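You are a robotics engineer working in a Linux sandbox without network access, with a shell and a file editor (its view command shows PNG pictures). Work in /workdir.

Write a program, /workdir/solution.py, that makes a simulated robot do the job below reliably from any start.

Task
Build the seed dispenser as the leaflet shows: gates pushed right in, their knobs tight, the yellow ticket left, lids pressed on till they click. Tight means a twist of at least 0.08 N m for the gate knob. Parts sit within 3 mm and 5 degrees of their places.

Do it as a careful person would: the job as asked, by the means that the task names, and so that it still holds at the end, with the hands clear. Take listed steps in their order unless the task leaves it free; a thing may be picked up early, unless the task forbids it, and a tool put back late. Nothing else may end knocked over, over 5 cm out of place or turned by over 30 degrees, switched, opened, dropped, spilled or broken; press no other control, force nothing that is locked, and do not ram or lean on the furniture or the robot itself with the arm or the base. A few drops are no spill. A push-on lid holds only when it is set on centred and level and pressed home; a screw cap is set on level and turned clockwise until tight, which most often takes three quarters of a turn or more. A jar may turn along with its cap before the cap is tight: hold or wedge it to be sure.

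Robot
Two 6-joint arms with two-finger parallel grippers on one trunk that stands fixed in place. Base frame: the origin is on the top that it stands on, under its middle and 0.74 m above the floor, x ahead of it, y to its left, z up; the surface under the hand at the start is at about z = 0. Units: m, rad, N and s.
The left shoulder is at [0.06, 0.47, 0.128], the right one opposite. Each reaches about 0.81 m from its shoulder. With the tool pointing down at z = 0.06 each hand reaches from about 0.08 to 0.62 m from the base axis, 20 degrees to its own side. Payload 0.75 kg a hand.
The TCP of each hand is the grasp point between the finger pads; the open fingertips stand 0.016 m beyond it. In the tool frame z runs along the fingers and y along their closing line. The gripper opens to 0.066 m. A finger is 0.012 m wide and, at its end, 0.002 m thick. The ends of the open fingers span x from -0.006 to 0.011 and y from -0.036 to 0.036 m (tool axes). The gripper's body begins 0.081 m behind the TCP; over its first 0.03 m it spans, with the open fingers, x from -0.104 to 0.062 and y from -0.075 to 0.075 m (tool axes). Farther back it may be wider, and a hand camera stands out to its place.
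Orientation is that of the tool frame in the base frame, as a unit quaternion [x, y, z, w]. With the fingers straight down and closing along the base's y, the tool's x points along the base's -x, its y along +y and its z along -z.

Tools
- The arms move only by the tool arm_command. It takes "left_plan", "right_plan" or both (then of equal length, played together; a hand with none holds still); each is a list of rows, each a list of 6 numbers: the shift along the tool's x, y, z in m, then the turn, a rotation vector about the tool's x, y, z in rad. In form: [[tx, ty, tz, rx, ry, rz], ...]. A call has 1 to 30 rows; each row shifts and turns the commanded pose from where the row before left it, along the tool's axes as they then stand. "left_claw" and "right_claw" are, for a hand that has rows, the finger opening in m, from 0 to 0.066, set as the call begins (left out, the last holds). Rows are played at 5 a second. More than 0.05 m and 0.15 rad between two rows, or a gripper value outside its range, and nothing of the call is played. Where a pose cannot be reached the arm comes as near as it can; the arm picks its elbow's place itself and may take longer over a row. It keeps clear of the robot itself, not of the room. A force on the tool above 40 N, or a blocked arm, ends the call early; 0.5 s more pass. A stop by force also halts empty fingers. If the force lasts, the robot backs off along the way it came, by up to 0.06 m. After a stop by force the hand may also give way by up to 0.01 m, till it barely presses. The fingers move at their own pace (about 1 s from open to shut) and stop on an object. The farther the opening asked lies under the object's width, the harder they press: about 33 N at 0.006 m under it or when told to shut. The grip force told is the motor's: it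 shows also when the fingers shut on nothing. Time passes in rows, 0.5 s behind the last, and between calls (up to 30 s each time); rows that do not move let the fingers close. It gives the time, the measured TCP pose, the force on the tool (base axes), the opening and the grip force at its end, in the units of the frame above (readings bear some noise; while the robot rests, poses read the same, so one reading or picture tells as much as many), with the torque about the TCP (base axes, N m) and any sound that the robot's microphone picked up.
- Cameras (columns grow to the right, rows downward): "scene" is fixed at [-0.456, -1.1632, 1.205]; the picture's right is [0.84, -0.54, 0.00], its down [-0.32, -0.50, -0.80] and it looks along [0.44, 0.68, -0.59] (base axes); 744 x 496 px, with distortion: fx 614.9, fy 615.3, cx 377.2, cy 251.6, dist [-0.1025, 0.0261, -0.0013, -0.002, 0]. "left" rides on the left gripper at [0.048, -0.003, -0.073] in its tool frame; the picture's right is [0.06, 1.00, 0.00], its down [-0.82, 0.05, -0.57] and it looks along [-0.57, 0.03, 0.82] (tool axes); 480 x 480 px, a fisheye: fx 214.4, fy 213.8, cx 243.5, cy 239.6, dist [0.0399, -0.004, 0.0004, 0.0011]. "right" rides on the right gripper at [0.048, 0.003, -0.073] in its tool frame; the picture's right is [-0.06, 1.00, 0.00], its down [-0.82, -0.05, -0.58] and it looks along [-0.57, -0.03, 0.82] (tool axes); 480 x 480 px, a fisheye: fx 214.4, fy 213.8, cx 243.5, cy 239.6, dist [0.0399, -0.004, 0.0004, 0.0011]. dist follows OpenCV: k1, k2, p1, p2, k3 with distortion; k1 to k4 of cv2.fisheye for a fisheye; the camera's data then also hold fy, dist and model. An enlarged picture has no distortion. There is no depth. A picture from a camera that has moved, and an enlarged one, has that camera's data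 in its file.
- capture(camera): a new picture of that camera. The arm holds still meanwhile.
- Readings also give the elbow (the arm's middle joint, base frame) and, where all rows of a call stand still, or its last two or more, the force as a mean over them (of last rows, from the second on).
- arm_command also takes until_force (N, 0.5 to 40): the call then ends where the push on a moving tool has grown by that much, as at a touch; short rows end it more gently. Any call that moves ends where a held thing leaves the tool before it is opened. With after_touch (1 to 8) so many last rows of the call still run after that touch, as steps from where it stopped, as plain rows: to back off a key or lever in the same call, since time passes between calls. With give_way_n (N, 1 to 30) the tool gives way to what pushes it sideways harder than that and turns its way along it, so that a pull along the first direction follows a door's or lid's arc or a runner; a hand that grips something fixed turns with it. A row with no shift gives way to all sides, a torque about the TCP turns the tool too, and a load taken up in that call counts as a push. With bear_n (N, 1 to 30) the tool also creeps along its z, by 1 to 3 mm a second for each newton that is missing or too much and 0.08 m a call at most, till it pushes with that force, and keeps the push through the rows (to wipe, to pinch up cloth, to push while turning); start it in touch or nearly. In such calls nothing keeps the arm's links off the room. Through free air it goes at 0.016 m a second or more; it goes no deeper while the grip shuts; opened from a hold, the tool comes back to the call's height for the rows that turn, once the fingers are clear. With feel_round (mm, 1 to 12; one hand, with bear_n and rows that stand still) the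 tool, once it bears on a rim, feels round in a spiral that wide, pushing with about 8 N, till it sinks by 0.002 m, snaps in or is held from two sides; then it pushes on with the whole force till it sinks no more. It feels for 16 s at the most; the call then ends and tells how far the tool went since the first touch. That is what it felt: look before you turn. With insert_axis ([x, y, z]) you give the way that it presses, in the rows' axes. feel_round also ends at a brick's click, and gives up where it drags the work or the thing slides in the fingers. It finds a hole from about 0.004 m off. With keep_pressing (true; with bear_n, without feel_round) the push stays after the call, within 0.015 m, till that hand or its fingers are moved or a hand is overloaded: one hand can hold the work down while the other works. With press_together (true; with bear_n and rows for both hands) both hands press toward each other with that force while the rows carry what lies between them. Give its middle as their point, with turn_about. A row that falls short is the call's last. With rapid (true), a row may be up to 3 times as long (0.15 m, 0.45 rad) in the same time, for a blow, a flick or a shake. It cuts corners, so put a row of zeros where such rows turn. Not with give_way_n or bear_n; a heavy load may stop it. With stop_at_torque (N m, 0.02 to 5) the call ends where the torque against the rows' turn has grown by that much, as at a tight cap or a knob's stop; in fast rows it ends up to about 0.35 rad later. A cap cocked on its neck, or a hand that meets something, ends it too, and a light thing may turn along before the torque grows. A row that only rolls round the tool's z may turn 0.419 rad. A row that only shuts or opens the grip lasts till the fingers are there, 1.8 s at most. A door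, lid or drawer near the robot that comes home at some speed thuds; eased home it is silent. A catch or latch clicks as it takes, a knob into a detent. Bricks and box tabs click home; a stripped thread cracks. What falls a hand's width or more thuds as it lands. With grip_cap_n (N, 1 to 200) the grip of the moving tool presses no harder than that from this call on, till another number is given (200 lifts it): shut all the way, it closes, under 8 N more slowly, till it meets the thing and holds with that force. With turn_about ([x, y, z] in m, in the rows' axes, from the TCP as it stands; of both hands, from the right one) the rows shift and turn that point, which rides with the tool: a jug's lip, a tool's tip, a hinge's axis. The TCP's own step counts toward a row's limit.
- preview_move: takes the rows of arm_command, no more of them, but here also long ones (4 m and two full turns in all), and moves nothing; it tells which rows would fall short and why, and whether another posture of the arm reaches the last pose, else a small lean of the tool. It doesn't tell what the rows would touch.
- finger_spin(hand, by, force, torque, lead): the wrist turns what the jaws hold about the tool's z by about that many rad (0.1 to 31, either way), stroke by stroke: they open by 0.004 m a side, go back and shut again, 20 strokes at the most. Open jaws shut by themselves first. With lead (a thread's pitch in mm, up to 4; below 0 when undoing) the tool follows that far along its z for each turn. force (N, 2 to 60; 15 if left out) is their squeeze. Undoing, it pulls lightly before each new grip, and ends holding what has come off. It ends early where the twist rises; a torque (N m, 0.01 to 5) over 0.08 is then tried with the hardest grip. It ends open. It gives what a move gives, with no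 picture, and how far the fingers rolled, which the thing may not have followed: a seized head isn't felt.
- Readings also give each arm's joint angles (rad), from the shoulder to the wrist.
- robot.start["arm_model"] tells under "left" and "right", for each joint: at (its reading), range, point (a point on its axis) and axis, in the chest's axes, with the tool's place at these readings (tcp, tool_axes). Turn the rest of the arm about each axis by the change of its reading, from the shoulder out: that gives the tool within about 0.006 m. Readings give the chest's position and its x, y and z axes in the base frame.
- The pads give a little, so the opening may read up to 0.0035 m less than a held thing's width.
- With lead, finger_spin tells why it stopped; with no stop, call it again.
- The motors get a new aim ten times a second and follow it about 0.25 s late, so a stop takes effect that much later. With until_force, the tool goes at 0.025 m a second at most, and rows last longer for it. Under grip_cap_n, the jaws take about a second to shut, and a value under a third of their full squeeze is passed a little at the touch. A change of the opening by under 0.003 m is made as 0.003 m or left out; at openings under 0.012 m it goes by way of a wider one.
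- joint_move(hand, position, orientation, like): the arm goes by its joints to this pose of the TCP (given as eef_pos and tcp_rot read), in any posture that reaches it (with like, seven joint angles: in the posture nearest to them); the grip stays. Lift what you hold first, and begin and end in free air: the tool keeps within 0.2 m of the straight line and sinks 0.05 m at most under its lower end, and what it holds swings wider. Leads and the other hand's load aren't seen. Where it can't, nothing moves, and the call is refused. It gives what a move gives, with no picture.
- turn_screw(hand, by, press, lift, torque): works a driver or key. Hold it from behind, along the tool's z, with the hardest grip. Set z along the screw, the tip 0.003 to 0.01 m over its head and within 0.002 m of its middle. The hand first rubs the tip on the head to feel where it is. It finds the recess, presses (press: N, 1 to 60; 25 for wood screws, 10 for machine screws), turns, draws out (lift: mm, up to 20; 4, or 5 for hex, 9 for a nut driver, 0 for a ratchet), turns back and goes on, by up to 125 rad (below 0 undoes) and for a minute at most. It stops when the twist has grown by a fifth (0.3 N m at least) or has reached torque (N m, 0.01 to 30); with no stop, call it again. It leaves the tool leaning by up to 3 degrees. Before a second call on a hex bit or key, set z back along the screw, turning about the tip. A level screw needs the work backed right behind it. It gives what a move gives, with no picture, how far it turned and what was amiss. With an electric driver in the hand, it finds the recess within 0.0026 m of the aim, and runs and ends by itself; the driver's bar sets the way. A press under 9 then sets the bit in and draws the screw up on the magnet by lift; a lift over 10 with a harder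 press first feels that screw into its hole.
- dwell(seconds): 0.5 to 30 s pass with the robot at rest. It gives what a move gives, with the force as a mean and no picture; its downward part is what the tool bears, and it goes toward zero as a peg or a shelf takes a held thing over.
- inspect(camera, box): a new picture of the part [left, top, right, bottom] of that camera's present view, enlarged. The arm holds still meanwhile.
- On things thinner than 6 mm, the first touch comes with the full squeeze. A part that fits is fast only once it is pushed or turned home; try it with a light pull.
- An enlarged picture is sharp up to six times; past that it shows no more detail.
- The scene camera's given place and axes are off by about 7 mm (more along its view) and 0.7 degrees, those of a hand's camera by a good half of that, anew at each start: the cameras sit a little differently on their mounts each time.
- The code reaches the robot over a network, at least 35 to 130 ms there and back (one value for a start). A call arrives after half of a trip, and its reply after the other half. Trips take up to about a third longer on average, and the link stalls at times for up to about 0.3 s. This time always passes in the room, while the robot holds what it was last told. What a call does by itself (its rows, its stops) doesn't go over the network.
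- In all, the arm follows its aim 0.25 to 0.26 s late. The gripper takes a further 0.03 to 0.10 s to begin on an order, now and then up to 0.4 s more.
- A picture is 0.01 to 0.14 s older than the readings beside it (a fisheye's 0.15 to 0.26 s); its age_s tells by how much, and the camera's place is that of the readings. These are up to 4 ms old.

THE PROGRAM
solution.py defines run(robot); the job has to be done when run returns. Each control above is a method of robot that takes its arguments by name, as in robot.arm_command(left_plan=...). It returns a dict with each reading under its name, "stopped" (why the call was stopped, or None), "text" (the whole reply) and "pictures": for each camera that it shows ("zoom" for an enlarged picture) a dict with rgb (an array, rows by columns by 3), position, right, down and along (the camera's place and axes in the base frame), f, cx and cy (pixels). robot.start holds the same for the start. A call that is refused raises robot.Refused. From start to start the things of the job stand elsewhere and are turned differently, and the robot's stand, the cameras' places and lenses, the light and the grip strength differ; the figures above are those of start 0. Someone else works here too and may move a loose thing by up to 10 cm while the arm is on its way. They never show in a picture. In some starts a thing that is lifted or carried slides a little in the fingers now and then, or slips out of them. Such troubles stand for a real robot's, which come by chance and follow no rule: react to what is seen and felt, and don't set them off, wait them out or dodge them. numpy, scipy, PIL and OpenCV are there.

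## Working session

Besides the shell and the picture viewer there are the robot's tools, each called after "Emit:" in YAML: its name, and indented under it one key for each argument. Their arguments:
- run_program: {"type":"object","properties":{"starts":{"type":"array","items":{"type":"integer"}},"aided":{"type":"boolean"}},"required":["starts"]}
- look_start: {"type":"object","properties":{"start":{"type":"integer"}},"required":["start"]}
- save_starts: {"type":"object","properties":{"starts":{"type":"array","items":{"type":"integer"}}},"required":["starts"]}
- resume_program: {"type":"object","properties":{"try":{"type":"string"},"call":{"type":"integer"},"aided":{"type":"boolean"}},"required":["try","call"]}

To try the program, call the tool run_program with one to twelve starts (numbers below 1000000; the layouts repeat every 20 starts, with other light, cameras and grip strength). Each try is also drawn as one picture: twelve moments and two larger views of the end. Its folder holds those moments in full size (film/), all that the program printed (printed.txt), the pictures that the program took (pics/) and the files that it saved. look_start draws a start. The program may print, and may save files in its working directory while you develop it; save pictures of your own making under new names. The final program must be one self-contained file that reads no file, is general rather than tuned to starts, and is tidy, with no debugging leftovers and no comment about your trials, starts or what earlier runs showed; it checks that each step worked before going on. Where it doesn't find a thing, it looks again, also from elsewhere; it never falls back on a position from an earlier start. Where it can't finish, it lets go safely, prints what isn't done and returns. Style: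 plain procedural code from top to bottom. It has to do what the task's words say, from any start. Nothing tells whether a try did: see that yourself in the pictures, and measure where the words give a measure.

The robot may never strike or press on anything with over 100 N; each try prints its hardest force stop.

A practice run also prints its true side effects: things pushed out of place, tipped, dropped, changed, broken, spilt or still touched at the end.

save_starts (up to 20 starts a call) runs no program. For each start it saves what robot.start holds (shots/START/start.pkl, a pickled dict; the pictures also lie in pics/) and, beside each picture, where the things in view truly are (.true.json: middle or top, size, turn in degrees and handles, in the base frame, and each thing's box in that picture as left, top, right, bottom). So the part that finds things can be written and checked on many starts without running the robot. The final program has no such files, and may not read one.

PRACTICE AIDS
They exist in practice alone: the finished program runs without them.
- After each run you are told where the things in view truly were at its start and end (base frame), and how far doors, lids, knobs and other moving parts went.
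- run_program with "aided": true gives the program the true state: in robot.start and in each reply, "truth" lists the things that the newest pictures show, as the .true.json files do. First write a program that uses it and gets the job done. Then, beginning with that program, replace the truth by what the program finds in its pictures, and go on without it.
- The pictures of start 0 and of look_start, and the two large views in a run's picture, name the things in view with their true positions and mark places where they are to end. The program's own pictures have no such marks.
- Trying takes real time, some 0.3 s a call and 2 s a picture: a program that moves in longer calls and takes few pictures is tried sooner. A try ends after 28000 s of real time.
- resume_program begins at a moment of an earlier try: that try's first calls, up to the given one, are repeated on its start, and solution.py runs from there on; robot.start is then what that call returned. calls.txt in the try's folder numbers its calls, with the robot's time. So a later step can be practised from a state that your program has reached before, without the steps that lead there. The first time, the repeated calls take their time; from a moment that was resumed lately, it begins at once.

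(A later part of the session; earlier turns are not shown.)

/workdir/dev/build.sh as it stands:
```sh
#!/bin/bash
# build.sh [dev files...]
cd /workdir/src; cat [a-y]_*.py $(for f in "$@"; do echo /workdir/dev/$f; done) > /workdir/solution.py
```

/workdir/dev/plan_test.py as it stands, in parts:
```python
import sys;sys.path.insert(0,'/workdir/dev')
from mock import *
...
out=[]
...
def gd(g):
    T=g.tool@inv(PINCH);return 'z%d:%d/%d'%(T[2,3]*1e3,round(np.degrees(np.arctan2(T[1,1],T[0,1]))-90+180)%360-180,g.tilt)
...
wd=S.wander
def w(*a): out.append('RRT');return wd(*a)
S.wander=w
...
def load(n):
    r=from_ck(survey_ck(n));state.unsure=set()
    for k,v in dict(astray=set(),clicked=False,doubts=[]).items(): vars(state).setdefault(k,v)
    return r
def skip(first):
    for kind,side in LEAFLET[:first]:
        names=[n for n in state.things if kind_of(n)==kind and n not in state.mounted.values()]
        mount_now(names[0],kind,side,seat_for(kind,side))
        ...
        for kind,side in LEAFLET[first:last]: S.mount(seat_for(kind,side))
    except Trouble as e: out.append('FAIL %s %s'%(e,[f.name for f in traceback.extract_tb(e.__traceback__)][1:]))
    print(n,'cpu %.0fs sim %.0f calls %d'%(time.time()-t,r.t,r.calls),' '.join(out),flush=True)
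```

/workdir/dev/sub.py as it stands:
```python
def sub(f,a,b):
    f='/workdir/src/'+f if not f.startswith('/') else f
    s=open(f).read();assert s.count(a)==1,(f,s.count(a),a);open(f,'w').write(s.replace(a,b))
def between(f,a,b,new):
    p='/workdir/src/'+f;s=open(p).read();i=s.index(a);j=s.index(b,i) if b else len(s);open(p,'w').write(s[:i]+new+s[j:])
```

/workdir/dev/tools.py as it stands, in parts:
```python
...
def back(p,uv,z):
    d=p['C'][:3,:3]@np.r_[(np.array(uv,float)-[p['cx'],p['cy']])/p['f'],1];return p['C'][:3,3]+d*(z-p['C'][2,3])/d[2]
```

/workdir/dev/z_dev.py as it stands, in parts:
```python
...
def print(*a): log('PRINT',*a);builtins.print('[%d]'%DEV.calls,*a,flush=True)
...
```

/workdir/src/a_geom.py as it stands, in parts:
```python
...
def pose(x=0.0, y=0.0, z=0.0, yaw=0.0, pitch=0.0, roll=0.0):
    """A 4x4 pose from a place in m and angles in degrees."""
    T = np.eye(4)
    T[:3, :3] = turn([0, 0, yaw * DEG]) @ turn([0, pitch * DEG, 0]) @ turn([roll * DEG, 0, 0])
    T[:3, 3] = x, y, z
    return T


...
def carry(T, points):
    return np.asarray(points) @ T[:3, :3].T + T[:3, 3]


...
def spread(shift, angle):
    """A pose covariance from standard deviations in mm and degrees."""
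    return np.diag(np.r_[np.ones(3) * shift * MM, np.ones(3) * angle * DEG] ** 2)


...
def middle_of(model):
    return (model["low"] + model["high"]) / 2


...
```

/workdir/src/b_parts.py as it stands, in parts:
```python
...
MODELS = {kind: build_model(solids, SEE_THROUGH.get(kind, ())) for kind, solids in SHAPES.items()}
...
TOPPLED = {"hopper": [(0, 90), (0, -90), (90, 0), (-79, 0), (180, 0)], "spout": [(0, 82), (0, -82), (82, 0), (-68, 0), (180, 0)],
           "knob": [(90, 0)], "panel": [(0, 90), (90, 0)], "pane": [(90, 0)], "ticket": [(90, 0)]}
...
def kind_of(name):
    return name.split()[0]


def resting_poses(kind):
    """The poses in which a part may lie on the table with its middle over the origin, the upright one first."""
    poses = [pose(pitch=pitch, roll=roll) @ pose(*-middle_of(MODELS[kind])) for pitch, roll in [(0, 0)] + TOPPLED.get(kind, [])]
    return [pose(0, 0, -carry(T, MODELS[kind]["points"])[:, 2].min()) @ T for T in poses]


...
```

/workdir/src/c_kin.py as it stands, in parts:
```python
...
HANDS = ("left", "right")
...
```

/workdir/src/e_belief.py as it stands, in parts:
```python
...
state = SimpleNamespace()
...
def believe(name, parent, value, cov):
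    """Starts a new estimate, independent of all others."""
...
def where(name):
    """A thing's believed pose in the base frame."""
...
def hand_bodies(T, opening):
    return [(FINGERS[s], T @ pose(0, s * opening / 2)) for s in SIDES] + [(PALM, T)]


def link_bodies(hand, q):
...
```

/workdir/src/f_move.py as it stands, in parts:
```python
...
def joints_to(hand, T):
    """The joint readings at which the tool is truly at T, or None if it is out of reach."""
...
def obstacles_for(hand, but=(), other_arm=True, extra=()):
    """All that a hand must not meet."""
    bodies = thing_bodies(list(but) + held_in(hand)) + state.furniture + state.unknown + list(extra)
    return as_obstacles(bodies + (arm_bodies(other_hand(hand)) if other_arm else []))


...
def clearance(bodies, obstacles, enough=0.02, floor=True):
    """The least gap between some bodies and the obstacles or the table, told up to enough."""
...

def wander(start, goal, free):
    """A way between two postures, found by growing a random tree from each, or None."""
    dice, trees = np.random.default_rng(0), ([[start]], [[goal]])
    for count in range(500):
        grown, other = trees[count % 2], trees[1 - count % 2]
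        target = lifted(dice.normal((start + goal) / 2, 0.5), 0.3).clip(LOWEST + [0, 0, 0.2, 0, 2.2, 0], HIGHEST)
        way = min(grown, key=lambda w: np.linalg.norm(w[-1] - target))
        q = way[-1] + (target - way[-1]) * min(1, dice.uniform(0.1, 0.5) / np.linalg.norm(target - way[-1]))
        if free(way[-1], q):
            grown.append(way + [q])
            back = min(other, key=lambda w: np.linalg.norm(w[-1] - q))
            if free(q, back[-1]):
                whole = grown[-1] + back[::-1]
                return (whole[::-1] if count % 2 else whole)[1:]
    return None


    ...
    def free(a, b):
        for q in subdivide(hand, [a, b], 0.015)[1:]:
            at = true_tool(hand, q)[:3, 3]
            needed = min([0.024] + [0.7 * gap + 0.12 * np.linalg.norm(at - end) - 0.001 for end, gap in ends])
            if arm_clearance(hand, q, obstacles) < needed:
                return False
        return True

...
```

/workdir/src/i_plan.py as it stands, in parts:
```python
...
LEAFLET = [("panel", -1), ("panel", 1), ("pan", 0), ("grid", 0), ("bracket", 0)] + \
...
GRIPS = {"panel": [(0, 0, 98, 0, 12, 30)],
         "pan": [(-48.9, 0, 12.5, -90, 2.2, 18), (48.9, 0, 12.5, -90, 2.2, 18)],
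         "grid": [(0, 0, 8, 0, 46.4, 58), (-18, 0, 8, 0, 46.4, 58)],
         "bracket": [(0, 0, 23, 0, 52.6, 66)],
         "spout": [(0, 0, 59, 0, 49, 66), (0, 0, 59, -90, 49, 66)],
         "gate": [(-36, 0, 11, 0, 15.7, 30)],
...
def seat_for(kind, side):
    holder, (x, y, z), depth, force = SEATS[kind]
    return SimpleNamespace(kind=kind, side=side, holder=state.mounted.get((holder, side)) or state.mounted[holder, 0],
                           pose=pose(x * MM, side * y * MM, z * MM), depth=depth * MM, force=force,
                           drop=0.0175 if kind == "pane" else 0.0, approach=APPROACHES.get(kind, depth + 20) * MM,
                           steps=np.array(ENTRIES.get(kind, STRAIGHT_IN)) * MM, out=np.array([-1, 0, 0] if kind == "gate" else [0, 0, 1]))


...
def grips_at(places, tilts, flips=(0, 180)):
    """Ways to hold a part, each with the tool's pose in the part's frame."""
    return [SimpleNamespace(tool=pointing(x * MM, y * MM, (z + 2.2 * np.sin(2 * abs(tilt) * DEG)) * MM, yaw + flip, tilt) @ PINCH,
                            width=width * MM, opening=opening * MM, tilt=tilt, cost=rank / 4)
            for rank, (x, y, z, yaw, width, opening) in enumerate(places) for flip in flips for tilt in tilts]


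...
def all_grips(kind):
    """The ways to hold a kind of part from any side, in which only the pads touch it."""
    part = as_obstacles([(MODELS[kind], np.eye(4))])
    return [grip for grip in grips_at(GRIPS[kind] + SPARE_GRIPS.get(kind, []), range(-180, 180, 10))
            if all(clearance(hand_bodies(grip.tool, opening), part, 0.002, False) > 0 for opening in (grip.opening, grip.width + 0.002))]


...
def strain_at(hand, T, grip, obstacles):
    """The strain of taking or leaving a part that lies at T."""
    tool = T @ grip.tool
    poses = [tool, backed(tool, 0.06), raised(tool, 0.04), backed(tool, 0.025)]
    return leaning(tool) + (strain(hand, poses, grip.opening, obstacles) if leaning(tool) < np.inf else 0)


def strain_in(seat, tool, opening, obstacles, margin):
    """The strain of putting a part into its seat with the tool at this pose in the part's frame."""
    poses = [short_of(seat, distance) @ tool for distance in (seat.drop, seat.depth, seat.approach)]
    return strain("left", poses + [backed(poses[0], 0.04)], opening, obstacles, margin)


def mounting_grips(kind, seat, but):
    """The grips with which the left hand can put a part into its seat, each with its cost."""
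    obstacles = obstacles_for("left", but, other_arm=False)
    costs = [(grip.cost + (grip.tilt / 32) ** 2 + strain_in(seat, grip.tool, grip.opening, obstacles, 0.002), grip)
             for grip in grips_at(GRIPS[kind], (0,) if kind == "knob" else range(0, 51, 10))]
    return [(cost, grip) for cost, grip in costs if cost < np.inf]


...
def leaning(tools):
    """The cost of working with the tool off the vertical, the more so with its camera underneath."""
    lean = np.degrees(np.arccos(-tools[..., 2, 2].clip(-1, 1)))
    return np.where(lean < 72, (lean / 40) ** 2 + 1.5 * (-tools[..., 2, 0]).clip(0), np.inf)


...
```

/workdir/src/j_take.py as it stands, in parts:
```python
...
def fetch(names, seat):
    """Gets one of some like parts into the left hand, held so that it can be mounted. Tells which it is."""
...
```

```bash
cd /workdir; cat > /tmp/w/e9.py <<'E'
import sys;sys.path.insert(0,'/workdir/dev')
from sub import *
sub('i_plan.py','''    costs = [(grip.cost + (grip.tilt / 32) ** 2 + strain_in(seat, grip.tool, grip.opening, obstacles, 0.002), grip)
             for grip in grips_at(GRIPS[kind], (0,) if kind == "knob" else range(0, 51, 10))]''','''    grips = grips_at(GRIPS[kind], (0,), (0,)) if kind == "knob" else grips_at(GRIPS[kind], range(0, 51, 10))
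    costs = [(grip.cost + (grip.tilt / 32) ** 2 + strain_in(seat, grip.tool, grip.opening, obstacles, 0.002), grip) for grip in grips]''')
sub('i_plan.py','1.5 * (-tools[..., 2, 0]).clip(0)','2.5 * (-tools[..., 2, 0]).clip(0)')
sub('/workdir/dev/plan_test.py',"def w(*a): out.append('RRT');return wd(*a)","def w(*a): r=wd(*a);out.append('RRT:'+'/'.join(f.name for f in traceback.extract_stack()[-4:-2])+('' if r else '!'));return r")
E
python /tmp/w/e9.py; dev/build.sh; cd /tmp/w; (timeout 570 python /workdir/dev/plan_test.py 0 19 0 2 3 4 5 6 7 8 9 > o1.txt 2>&1 &  timeout 570 python /workdir/dev/plan_test.py 0 19 10 11 12 13 14 15 16 17 18 19 > o2.txt 2>&1; wait); cat o1.txt o2.txt | sed 's/r:pan.(z39:90\/60) l:pan.(z5.:-90\/.0)/P/g; s/r:tic.(z23:90\/60) l:tic.(z.*:-90\/.0) /T /g; s/l:gat.(z1.:0\/[0-9]*)/G/g; s/l:pan.(z9.:0\/[0-9]*)/S/g'
```

```text
0 cpu 63s sim 968 calls 590 S S RRT:lead_in/watch RRT:watch/travel RRT:park/travel l:pann(z12:-90/0) NOWATCH l:grid(z8:0/0) NOWATCH l:brat(z23:0/0) l:spo2(z60:-90/20) l:spo1(z60:0/30) G G l:kno1(z11:0/0) r:kno2(z11:0/0) @240,-20,90 l:kno2(z11:0/0) r:hop1(z103:0/0) @284,0,0 l:hop1(z103:0/10) RRT:lead_in/travel RRT:grasp/travel l:hop2(z104:0/30) RRT:lead_in/travel P P T l:lid1(z18:0/20) l:lid2(z17:0/0)
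2 cpu 63s sim 1105 calls 681 S RRT:lead_in/watch RRT:watch/travel RRT:park/travel S l:pann(z12:90/0) NOWATCH l:grid(z8:0/0) NOWATCH l:brat(z23:0/0) l:spo1(z60:-90/20) r:spo2(z59:0/0) @165,40,0 l:spo2(z59:0/0) G G r:kno1(z11:0/0) @220,40,60 l:kno1(z11:0/0) r:kno2(z11:0/0) @220,40,60 l:kno2(z11:0/0) r:hop1(z103:0/0) @324,-62,-30 l:hop1(z105:0/40) r:hop2(z106:-90/-20) @280,35,-90 l:hop2(z104:0/20) P P T l:lid1(z17:0/0) @240,0,-30 l:lid1(z19:0/40) r:lid2(z17:0/0) @240,0,90 l:lid2(z18:0/20)
3 cpu 52s sim 1040 calls 633 S S l:pann(z12:90/0) NOWATCH l:grid(z8:0/10) NOWATCH RRT:park/travel l:brat(z23:0/0) r:spo1(z59:0/0) @144,22,30 l:spo1(z60:-90/20) l:spo2(z60:0/30) G G l:kno2(z11:0/0) r:kno1(z11:-180/0) @300,0,0 l:kno1(z11:0/0) r:hop1(z103:-180/-10) @137,-4,-120 l:hop1(z105:0/40) r:hop2(z106:-90/-30) @280,55,-90 l:hop2(z103:0/10) P P T l:lid2(z19:0/40) l:lid1(z18:0/20)
4 cpu 62s sim 1163 calls 703 S S l:pann(z12:90/0) NOWATCH l:grid(z8:0/10) NOWATCH l:brat(z23:0/0) r:spo1(z59:0/0) @284,-97,30 l:spo1(z60:-90/20) r:spo2(z59:90/0) @304,-22,-30 l:spo2(z59:0/10) G G r:kno2(z11:0/0) @220,40,60 l:kno2(z11:0/0) r:kno1(z11:0/0) @220,40,60 l:kno1(z11:0/0) r:hop1(z103:-180/-10) @300,-64,-90 l:hop1(z105:0/40) r:hop2(z104:-180/-20) @302,-64,-60 l:hop2(z104:0/20) P P T r:lid1(z17:0/0) @300,-20,180 l:lid1(z19:0/50) RRT:lead_in/travel r:lid2(z17:0/0) @240,0,90 l:lid2(z18:0/20)
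5 cpu 57s sim 1117 calls 683 S S l:pann(z12:90/0) NOWATCH l:grid(z8:0/10) NOWATCH l:brat(z23:0/0) r:spo2(z59:0/0) @285,20,0 l:spo2(z60:0/20) r:spo1(z59:0/0) @285,20,0 l:spo1(z59:0/0) G l:gat2(z11:-180/0) r:kno1(z11:0/0) @180,40,90 l:kno1(z11:0/0) r:kno2(z11:0/0) @180,40,90 l:kno2(z11:0/0) r:hop1(z103:0/0) @304,-20,0 l:hop1(z105:0/40) r:hop2(z104:-180/-20) @304,-22,-30 l:hop2(z104:0/20) P P T r:lid2(z17:0/0) @320,-60,0 l:lid2(z19:0/40) l:lid1(z18:0/20)
6 cpu 55s sim 1113 calls 682 S S l:pann(z12:90/0) NOWATCH l:grid(z8:0/0) NOWATCH l:brat(z23:0/0) r:spo1(z59:0/0) @184,42,30 l:spo1(z60:-90/20) r:spo2(z59:0/0) @185,40,0 l:spo2(z59:0/0) G l:gat2(z11:-180/0) r:kno1(z11:0/0) @200,40,60 l:kno1(z11:0/0) r:kno2(z11:0/0) @200,40,60 l:kno2(z11:0/0) r:hop1(z103:0/0) @344,-62,-30 l:hop1(z105:0/40) r:hop2(z104:-180/-20) @155,-22,-150 l:hop2(z103:0/10) P P T r:lid1(z17:0/0) @160,40,60 l:lid1(z19:0/40) l:lid2(z18:0/20)
7 cpu 41s sim 1082 calls 666 S S l:pann(z12:90/0) NOWATCH l:grid(z8:0/10) NOWATCH l:brat(z23:0/0) l:spo2(z60:0/20) r:spo1(z59:0/0) @145,40,0 l:spo1(z59:0/0) G G r:kno2(z11:-180/0) @220,40,-120 l:kno2(z11:0/0) r:kno1(z11:-180/0) @220,40,-120 l:kno1(z11:0/0) r:hop1(z103:-180/-10) @160,-84,-90 l:hop1(z104:0/30) r:hop2(z106:-180/-20) @160,-84,-90 l:hop2(z103:0/10) P P T l:lid2(z18:0/30) r:lid1(z17:0/0) @240,0,90 l:lid1(z18:0/20)
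8 cpu 49s sim 1108 calls 680 S RRT:lead_in/watch RRT:watch/travel RRT:park/travel S l:pann(z12:90/0) NOWATCH l:grid(z8:0/10) RRT:lead_in/travel NOWATCH l:brat(z23:0/0) l:spo2(z60:0/30) RRT:lead_in/travel r:spo1(z59:0/0) @305,0,0 l:spo1(z59:0/0) G G r:kno1(z11:-180/0) @220,60,150 l:kno1(z11:0/0) r:kno2(z11:-180/0) @220,60,150 l:kno2(z11:0/0) r:hop1(z103:0/0) @304,-20,0 l:hop1(z104:0/30) r:hop2(z104:-180/-20) @304,-22,-30 l:hop2(z103:0/10) P P T r:lid2(z17:0/0) @200,40,60 l:lid2(z19:0/40) r:lid1(z17:0/0) @240,0,90 l:lid1(z18:0/20)
9 cpu 37s sim 1033 calls 630 S S l:pann(z12:90/0) NOWATCH l:grid(z8:0/10) NOWATCH l:brat(z23:0/0) l:spo2(z59:0/10) r:spo1(z59:0/0) @285,-20,0 l:spo1(z59:0/0) G G l:kno1(z11:0/0) r:kno2(z11:0/0) @280,40,180 l:kno2(z11:0/0) r:hop1(z103:-180/-10) @302,-24,-60 l:hop1(z104:0/20) r:hop2(z104:-180/-30) @304,-22,-30 l:hop2(z103:0/10) RRT:lead_in/travel P P T l:lid2(z18:0/20) l:lid1(z17:0/10)
Traceback (most recent call last):
  File "/workdir/dev/plan_test.py", line 48, in <module>
    for kind,side in LEAFLET[first:last]: S.mount(seat_for(kind,side))
                                          ~~~~~~~^^^^^^^^^^^^^^^^^^^^^
  File "/workdir/solution.py", line 2112, in mount
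    names = [state.tickets[seat.side]]
             ^^^^^^^^^^^^^
AttributeError: 'types.SimpleNamespace' object has no attribute 'tickets'
```

```bash
cd /workdir; cat > /tmp/w/e10.py <<'E'
import sys;sys.path.insert(0,'/workdir/dev')
from sub import *
sub('i_plan.py','2.5 * (-tools[..., 2, 0]).clip(0)','tools[..., 2, 0].clip(0)')
sub('i_plan.py','the more so with its camera underneath','the more so with its motor underneath')
sub('f_move.py','''                whole = grown[-1] + back[::-1]
                return (whole[::-1] if count % 2 else whole)[1:]
    return None
''','''                whole = (grown[-1] + back[::-1])[::-1 if count % 2 else 1]
                return straightened(whole, free)
    return None
''')
sub('f_move.py','''def wander(''','''def straightened(path, free):
    """A path without its needless corners, and without its start."""
    if len(path) < 2:
        return []
    farthest = next((k for k in range(len(path) - 1, 1, -1) if free(path[0], path[k])), 1)
    return [path[farthest]] + straightened(path[farthest:], free)


def wander(''')
sub('/workdir/dev/plan_test.py',"clicked=False,doubts=[])","clicked=False,doubts=[],tickets={1:'ticket 1',-1:'ticket 2'})")
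sub('/workdir/dev/plan_test.py',"+('' if r else '!'))","+(str(len(r)) if r else '!'))")
E
python /tmp/w/e10.py; dev/build.sh; cat > dev/fall_test.py <<'E'
from plan_test import *
kind=sys.argv[1];first=[k for k,_ in LEAFLET].index(kind)
for n in map(int,sys.argv[2:]):
    rng=np.random.default_rng(n)
    for rep in range(3):
        r=load(n);out.clear();skip(first+rep%2)
        names=[x for x in state.things if kind_of(x)==kind and x not in state.mounted.values()]
        name=names[0]
        for other in names[1:]: state.mounted['x',0]=other
        rests=resting_poses(kind);k=rng.integers(1,len(rests));ob=obstacles_for('left',[name],other_arm=False)
        c=where(name)[:2,3] if rep<2 else np.array([.28,0])
        while 1:
            T=pose(*c+rng.normal(size=2)*.04,0,rng.uniform(0,360))@rests[k]
            if clearance([(MODELS[kind],T)],ob,floor=False)>.002: break
        believe(name,None,T,spread(1,1));t=time.time()
        try: S.fetch([name],seat_for(*LEAFLET[first+rep%2]))
        except Trouble as e: out.append('FAIL %s %s'%(e,[f.name for f in traceback.extract_tb(e.__traceback__)][1:]))
        print(n,TOPPLED[kind][k-1],(carry(T,middle_of(MODELS[kind]))[:2]*1e3).round(),'%.0fs'%(time.time()-t),' '.join(out),flush=True)
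E
cd /tmp/w; (timeout 570 python /workdir/dev/fall_test.py spout 0 1 2 3 4 5 6 7 8 9 > o1.txt 2>&1 &  timeout 570 python /workdir/dev/fall_test.py hopper 10 11 12 13 14 15 16 17 18 19 > o2.txt 2>&1; wait); cat o1.txt o2.txt
```

```text
0 (180, 0) [284.   2.] 5s l:spo1(z40:0/-120) @147,275,30L l:spo1(z59:-90/0)
0 (-68, 0) [ 292. -132.] 2s r:spo2(z61:0/-50) @275,-2,-150 l:spo2(z59:0/0)
0 (0, 82) [267.  16.] 3s r:spo1(z18:-90/90) @131,90,-150L l:spo1(z60:-90/30)
1 (82, 0) [ 394. -134.] 1s r:spo1(z42:0/90) @124,13,60L RRT:put_down/travel3 l:spo1(z60:0/30)
1 (82, 0) [359. -69.] 1s l:spo2(z61:0/40)
1 (180, 0) [ 320. -108.] 2s r:spo1(z40:0/130) @206,84,150L l:spo1(z60:0/30)
2 (180, 0) [330. -82.] 2s r:spo1(z15:-90/130) @184,79,-120L l:spo1(z60:-90/30)
2 (0, -82) [ 384. -171.] 5s r:spo2(z18:-90/-90) @180,15,30L l:spo2(z60:-90/-60) @160,155,-90 l:spo2(z59:0/0)
2 (0, -82) [298.  -4.] 5s r:spo1(z18:90/90) @139,64,-150L r:spo1(z61:-90/-40) @320,-65,-90 l:spo1(z60:0/20)
3 (180, 0) [ 383. -169.] 3s r:spo1(z40:0/140) @146,64,150L l:spo1(z60:0/30)
3 (0, 82) [383. -98.] 2s r:spo2(z59:-90/80) @119,-4,150L l:spo2(z61:-90/40)
3 (82, 0) [320. -35.] 2s r:spo1(z60:-180/-60) @165,-120,0 l:spo1(z60:-90/20)
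4 (-68, 0) [ 296. -161.] 2s l:spo1(z60:0/-30) @145,-20,0 l:spo1(z60:-90/20)
4 (180, 0) [ 379. -127.] 4s r:spo2(z40:-180/-130) @146,84,150L l:spo2(z60:0/30)
4 (0, -82) [314.  26.] 2s l:spo1(z60:-90/-60) @302,35,-60 l:spo1(z60:0/30)
5 (-68, 0) [ 333. -163.] 2s r:spo1(z60:-180/30) @180,55,-90 l:spo1(z60:0/20)
5 (180, 0) [414. -63.] 1s FAIL ('no hand can take the spout', 'spout 2') ['fetch', 'bring']
5 (0, 82) [304. -15.] 2s r:spo1(z18:-90/90) @159,35,150L l:spo1(z61:-90/40)
6 (82, 0) [ 308. -182.] 2s r:spo1(z60:0/30) @160,105,90 l:spo1(z60:-90/20)
6 (82, 0) [381. -56.] 2s r:spo2(z16:0/110) @160,129,90L l:spo2(z60:0/30)
6 (180, 0) [178. -32.] 3s l:spo1(z40:-180/-130) @160,129,90L l:spo1(z60:0/30)
7 (180, 0) [ 378. -190.] 2s r:spo1(z15:-90/130) @151,130,-150L l:spo1(z61:-90/40)
7 (-68, 0) [ 364. -103.] 1s r:spo2(z60:-180/30) @140,95,-90 l:spo2(z59:0/0)
7 (82, 0) [315. -23.] 2s r:spo1(z42:0/90) @113,24,30L l:spo1(z61:0/50)
8 (-68, 0) [ 360. -114.] 1s r:spo1(z61:0/-50) @142,15,-60 l:spo1(z60:-90/20)
8 (0, -82) [304. -26.] 4s r:spo2(z18:90/90) @265,-231,0L r:spo2(z61:90/40) @302,-4,-60 l:spo2(z59:0/0)
8 (82, 0) [302. -25.] 2s l:spo1(z42:0/90) @140,171,-90L l:spo1(z61:0/50)
9 (82, 0) [ 371. -109.] 1s l:spo1(z61:0/50)
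9 (180, 0) [285.  45.] 4s l:spo2(z16:90/-120) @151,70,-150L l:spo2(z60:-90/30)
9 (0, 82) [264.   7.] 2s r:spo1(z61:90/-50) @137,95,-120 l:spo1(z59:0/10)
10 (-79, 0) [464. -72.] 2s r:hop1(z107:0/-40) @284,-2,-30 l:hop1(z104:0/20)
/workdir/solution.py:1753: UserWarning: Gimbal lock detected. Setting third angle to zero since it is not possible to uniquely determine all angles.
  put_down(step.hand, step.name, step.pose)
10 (180, 0) [397. -27.] 5s r:hop2(z100:0/140) @389,-88,150L l:hop2(z105:0/40)
10 (180, 0) [306.  -5.] 4s l:hop1(z5:-180/-140) @180,237,-90L l:hop1(z105:0/50)
11 (0, 90) [ 385. -113.] 0s FAIL ('no hand can take the hopper', 'hopper 1') ['fetch', 'bring']
11 (0, 90) [415. -43.] 0s FAIL ('no hand can take the hopper', 'hopper 2') ['fetch', 'bring']
11 (0, -90) [322. -35.] 1s FAIL ('no hand can take the hopper', 'hopper 1') ['fetch', 'bring']
12 (-79, 0) [ 411. -103.] 3s l:hop1(z105:0/-50) @237,135,-120 l:hop1(z104:0/20)
12 (0, -90) [489. -51.] 1s FAIL ('no hand can take the hopper', 'hopper 2') ['fetch', 'bring']
12 (180, 0) [318.  -2.] 3s l:hop1(z5:90/-130) @207,92,150L RRT:put_down/travel4 l:hop1(z107:-90/40)
13 (180, 0) [ 368. -101.] 4s l:hop1(z5:-180/-140) @220,257,-90L l:hop1(z105:0/50)
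13 (180, 0) [515.  -1.] 4s r:hop2(z100:-180/-140) @389,-88,150L RRT:park/travel2 l:hop2(z105:0/40)
13 (-79, 0) [308. -20.] 2s r:hop1(z76:-180/70) @302,-24,-60 l:hop1(z104:0/30)
14 (0, 90) [436. -90.] 1s FAIL ('no hand can take the hopper', 'hopper 1') ['fetch', 'bring']
14 (180, 0) [392.   6.] 3s r:hop2(z5:90/-140) @184,87,-150L l:hop2(z107:-90/40)
14 (-79, 0) [284. -16.] 4s r:hop1(z101:-180/110) @369,-128,-30L r:hop1(z105:-180/40) @260,35,-90 l:hop1(z103:0/10)
15 (180, 0) [ 494. -185.] 3s r:hop1(z5:-180/-140) @188,70,120L l:hop1(z105:0/40)
15 (-79, 0) [ 500. -125.] 3s r:hop2(z105:-180/40) @222,55,-60 l:hop2(z104:0/20)
15 (0, -90) [353. -60.] 4s l:hop1(z7:90/100) @187,167,-150L RRT:put_down/travel3 r:hop1(z107:90/40) @304,0,0 l:hop1(z105:0/40)
16 (90, 0) [ 433. -161.] 4s r:hop1(z103:0/90) @389,-88,150L l:hop1(z105:0/40)
16 (90, 0) [ 463. -128.] 4s r:hop2(z103:-180/-90) @389,-88,150L l:hop2(z105:0/40)
16 (180, 0) [340. -87.] 4s r:hop1(z5:0/130) @251,170,60L RRT:put_down/travel3 l:hop1(z105:0/50)
17 (-79, 0) [ 494. -135.] 3s r:hop1(z104:-180/70) @322,-24,-60 l:hop1(z104:0/30)
17 (180, 0) [391. -20.] 4s r:hop2(z100:-180/-140) @389,-108,150L RRT:park/travel2 l:hop2(z105:0/40)
17 (0, 90) [317. -81.] 2s r:hop1(z107:-90/40) @217,95,-120 l:hop1(z104:0/30)
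18 (180, 0) [ 448. -100.] 5s r:hop1(z72:0/-130) @288,-169,-60L r:hop1(z105:-180/40) @280,95,-90 l:hop1(z104:0/30)
18 (0, -90) [494. -28.] 1s FAIL ('no hand can take the hopper', 'hopper 2') ['fetch', 'bring']
18 (180, 0) [302. -46.] 4s l:hop1(z5:-180/-140) @248,209,-120L l:hop1(z105:0/50)
19 (90, 0) [ 492. -132.] 2s r:hop1(z103:-180/-90) @248,149,-120L l:hop1(z105:0/50)
19 (90, 0) [460. -96.] 2s r:hop2(z104:-180/-60) @304,-22,-30 l:hop2(z104:0/20)
19 (0, -90) [251.  49.] 3s l:hop1(z7:90/100) @187,207,-150L r:hop1(z107:90/40) @264,177,-30 l:hop1(z105:0/40)
```

```bash
cd /tmp/w; cat > f1.py <<'E'
import sys;sys.path.insert(0,'/workdir/dev')
from plan_test import *
import collections
kind=sys.argv[1];first=[k for k,_ in LEAFLET].index(kind)
for a in sys.argv[2:]:
    n,want=map(int,a.split(':'))
    rng=np.random.default_rng(n)
    for rep in range(3):
        r=load(n);out.clear();skip(first+rep%2)
        names=[x for x in state.things if kind_of(x)==kind and x not in state.mounted.values()]
        name=names[0]
        rests=resting_poses(kind);k=rng.integers(1,len(rests));ob=obstacles_for('left',[name],other_arm=False)
        c=where(name)[:2,3] if rep<2 else np.array([.28,0])
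        while 1:
            yaw=None;T=pose(*c+rng.normal(size=2)*.04,0,rng.uniform(0,360))@rests[k]
            if clearance([(MODELS[kind],T)],ob,floor=False)>.002: break
        if rep!=want: continue
        print(a,'axis dir %.0f'%np.degrees(np.arctan2(T[1,2],T[0,2])))
        for h in HANDS:
            for g in all_grips(kind):
                tool=T@g.tool
                if leaning(tool)==np.inf: continue
                q=joints_to(h,tool)
                if q is None: continue
                b=hand_bodies(tool,g.opening)
                print('  ',h[0],gd(g),'fing %.0f palm %.0f strain %.1f'%(1e3*clearance(b[:2],ob),1e3*clearance(b[2:]+link_bodies(h,q),ob),strain_at(h,T,g,ob)),end=';')
        print()
E
python f1.py hopper 11:0 11:2 14:0 18:1; python f1.py spout 5:1 | cut -c1-900
```

```text
11:0 axis dir -161
   r z106:-90/20 fing -3 palm -37 strain inf;   r z106:-90/30 fing -3 palm -10 strain inf;   r z107:-90/40 fing -3 palm 18 strain inf;   r z106:90/-30 fing -3 palm 20 strain inf;   r z106:90/-20 fing -3 palm 6 strain inf;   r z7:-90/100 fing -1 palm 1 strain inf;   r z6:-90/110 fing -1 palm -5 strain inf;   r z7:90/-100 fing -1 palm -0 strain inf;   r z8:90/-90 fing -1 palm 6 strain inf;
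11:2 axis dir -55
   l z6:-90/-160 fing -2 palm -37 strain inf;   l z6:-90/-150 fing -3 palm -10 strain inf;   l z6:-90/-120 fing -9 palm -14 strain inf;   l z6:-90/-110 fing -9 palm -17 strain inf;   l z7:-90/-100 fing -9 palm -11 strain inf;   l z7:90/100 fing -10 palm -11 strain inf;   l z6:90/110 fing -9 palm -15 strain inf;   l z6:90/120 fing -9 palm -17 strain inf;   l z6:90/150 fing -4 palm 9 strain inf;   r z106:-90/-30 fing 7 palm -4 strain inf;   r z106:-90/-20 fing 4 palm -18 strain inf;   r z106:90/20 fing 3 palm -37 strain inf;   r z106:90/30 fing 5 palm -23 strain inf;   r z107:90/40 fing 10 palm -23 strain inf;   r z6:-90/-120 fing -9 palm -14 strain inf;   r z6:-90/-110 fing -9 palm -17 strain inf;   r z7:-90/-100 fing -9 palm -11 strain inf;   r z8:-90/-90 fing -4 palm -8 strain inf;   r z7:90/100 fing -10 palm -11 strain inf;   r z6:90/110 fing -9 palm -15 strain inf;   r z6:90/120 fing -9 palm -17 strain inf;
14:0 axis dir -13
   l z6:-90/110 fing -7 palm 8 strain inf;   l z6:-90/120 fing -2 palm 13 strain inf;   l z5:-90/130 fing -1 palm 20 strain inf;   l z5:-90/140 fing 0 palm 20 strain inf;   l z6:-90/150 fing 1 palm 20 strain inf;   l z6:-90/160 fing 2 palm 6 strain inf;   l z6:90/-160 fing 2 palm -37 strain inf;   l z6:90/-150 fing 2 palm -10 strain inf;   l z5:90/-140 fing 1 palm 8 strain inf;   l z5:90/-130 fing -0 palm 20 strain inf;   l z6:90/-120 fing -2 palm 14 strain inf;   l z6:90/-110 fing -7 palm 7 strain inf;   r z7:-90/100 fing -10 palm 5 strain inf;   r z6:-90/110 fing -7 palm 8 strain inf;   r z6:-90/120 fing -2 palm 13 strain inf;   r z5:-90/130 fing -1 palm 20 strain inf;   r z5:-90/140 fing 0 palm 20 strain inf;   r z6:-90/150 fing 1 palm 20 strain inf;   r z6:-90/160 fing 2 palm 6 strain inf;   r z6:90/-160 fing 2 palm -37 strain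 inf;   r z6:90/-150 fing 2 palm -10 strain inf;   r z5:90/-140 fing 1 palm 8 strain inf;   r z5:90/-130 fing -0 palm 20 strain inf;   r z6:90/-120 fing -2 palm 14 strain inf;   r z6:90/-110 fing -7 palm 7 strain inf;   r z7:90/-100 fing -10 palm 5 strain inf;   r z8:90/-90 fing -10 palm 6 strain inf;
18:1 axis dir -72
   l z6:-90/-160 fing -8 palm -37 strain inf;   l z6:-90/-150 fing -6 palm -31 strain inf;   l z5:-90/-140 fing -8 palm -29 strain inf;   l z5:-90/-130 fing -7 palm -28 strain inf;   l z6:-90/-120 fing -7 palm -24 strain inf;   l z6:-90/-110 fing -9 palm -32 strain inf;   l z7:-90/-100 fing 1 palm -32 strain inf;   l z7:90/100 fing 5 palm -29 strain inf;   l z6:90/110 fing -8 palm -33 strain inf;   l z6:90/120 fing -7 palm -20 strain inf;   l z5:90/130 fing -7 palm -29 strain inf;   l z5:90/140 fing -9 palm -26 strain inf;   l z6:90/150 fing -6 palm -32 strain inf;   l z6:90/160 fing -8 palm -31 strain inf;   r z106:-90/-30 fing 13 palm 2 strain inf;   r z106:-90/-20 fing 12 palm -14 strain inf;   r z106:90/20 fing 12 palm -37 strain inf;   r z106:90/30 fing 12 palm -19 strain inf;   r z107:90/40 fing 16 palm -23 strain inf;
5:1 axis dir 147
   l z41:0/110 fing -8 palm -43 strain inf;   l z40:0/120 fing -6 palm -16 strain inf;   l z40:0/130 fing -6 palm -17 strain inf;   l z40:0/140 fing -6 palm -15 strain inf;   l z40:0/150 fing -6 palm -15 strain inf;   l z41:0/160 fing -6 palm -17 strain inf;   l z41:-180/-160 fing -6 palm -17 strain inf;   l z40:-180/-150 fing -6 palm -18 strain inf;   l z40:-180/-140 fing -6 palm -12 strain inf;   l z40:-180/-130 fing -6 palm -18 strain inf;   l z40:-180/-120 fing -6 palm -15 strain inf;   l z41:-180/-110 fing -8 palm -7 strain inf;   l z16:0/110 fing -6 palm -18 strain inf;   l z16:0/120 fing -9 palm -15 strain inf;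   l z15:0/130 fing -9 palm -17 strain inf;   l z15:0/140 fing -9 palm -16 strain inf;   l z16:0/150 fing -9 palm -8 strain inf;   l z16:0/160 fing -6 palm -4 strain inf;   l z16:-180/-160 fing -5 palm -2 strain inf;   l z16:-180/-150 fing -10 palm -8 strain inf;   l z15:-18
```

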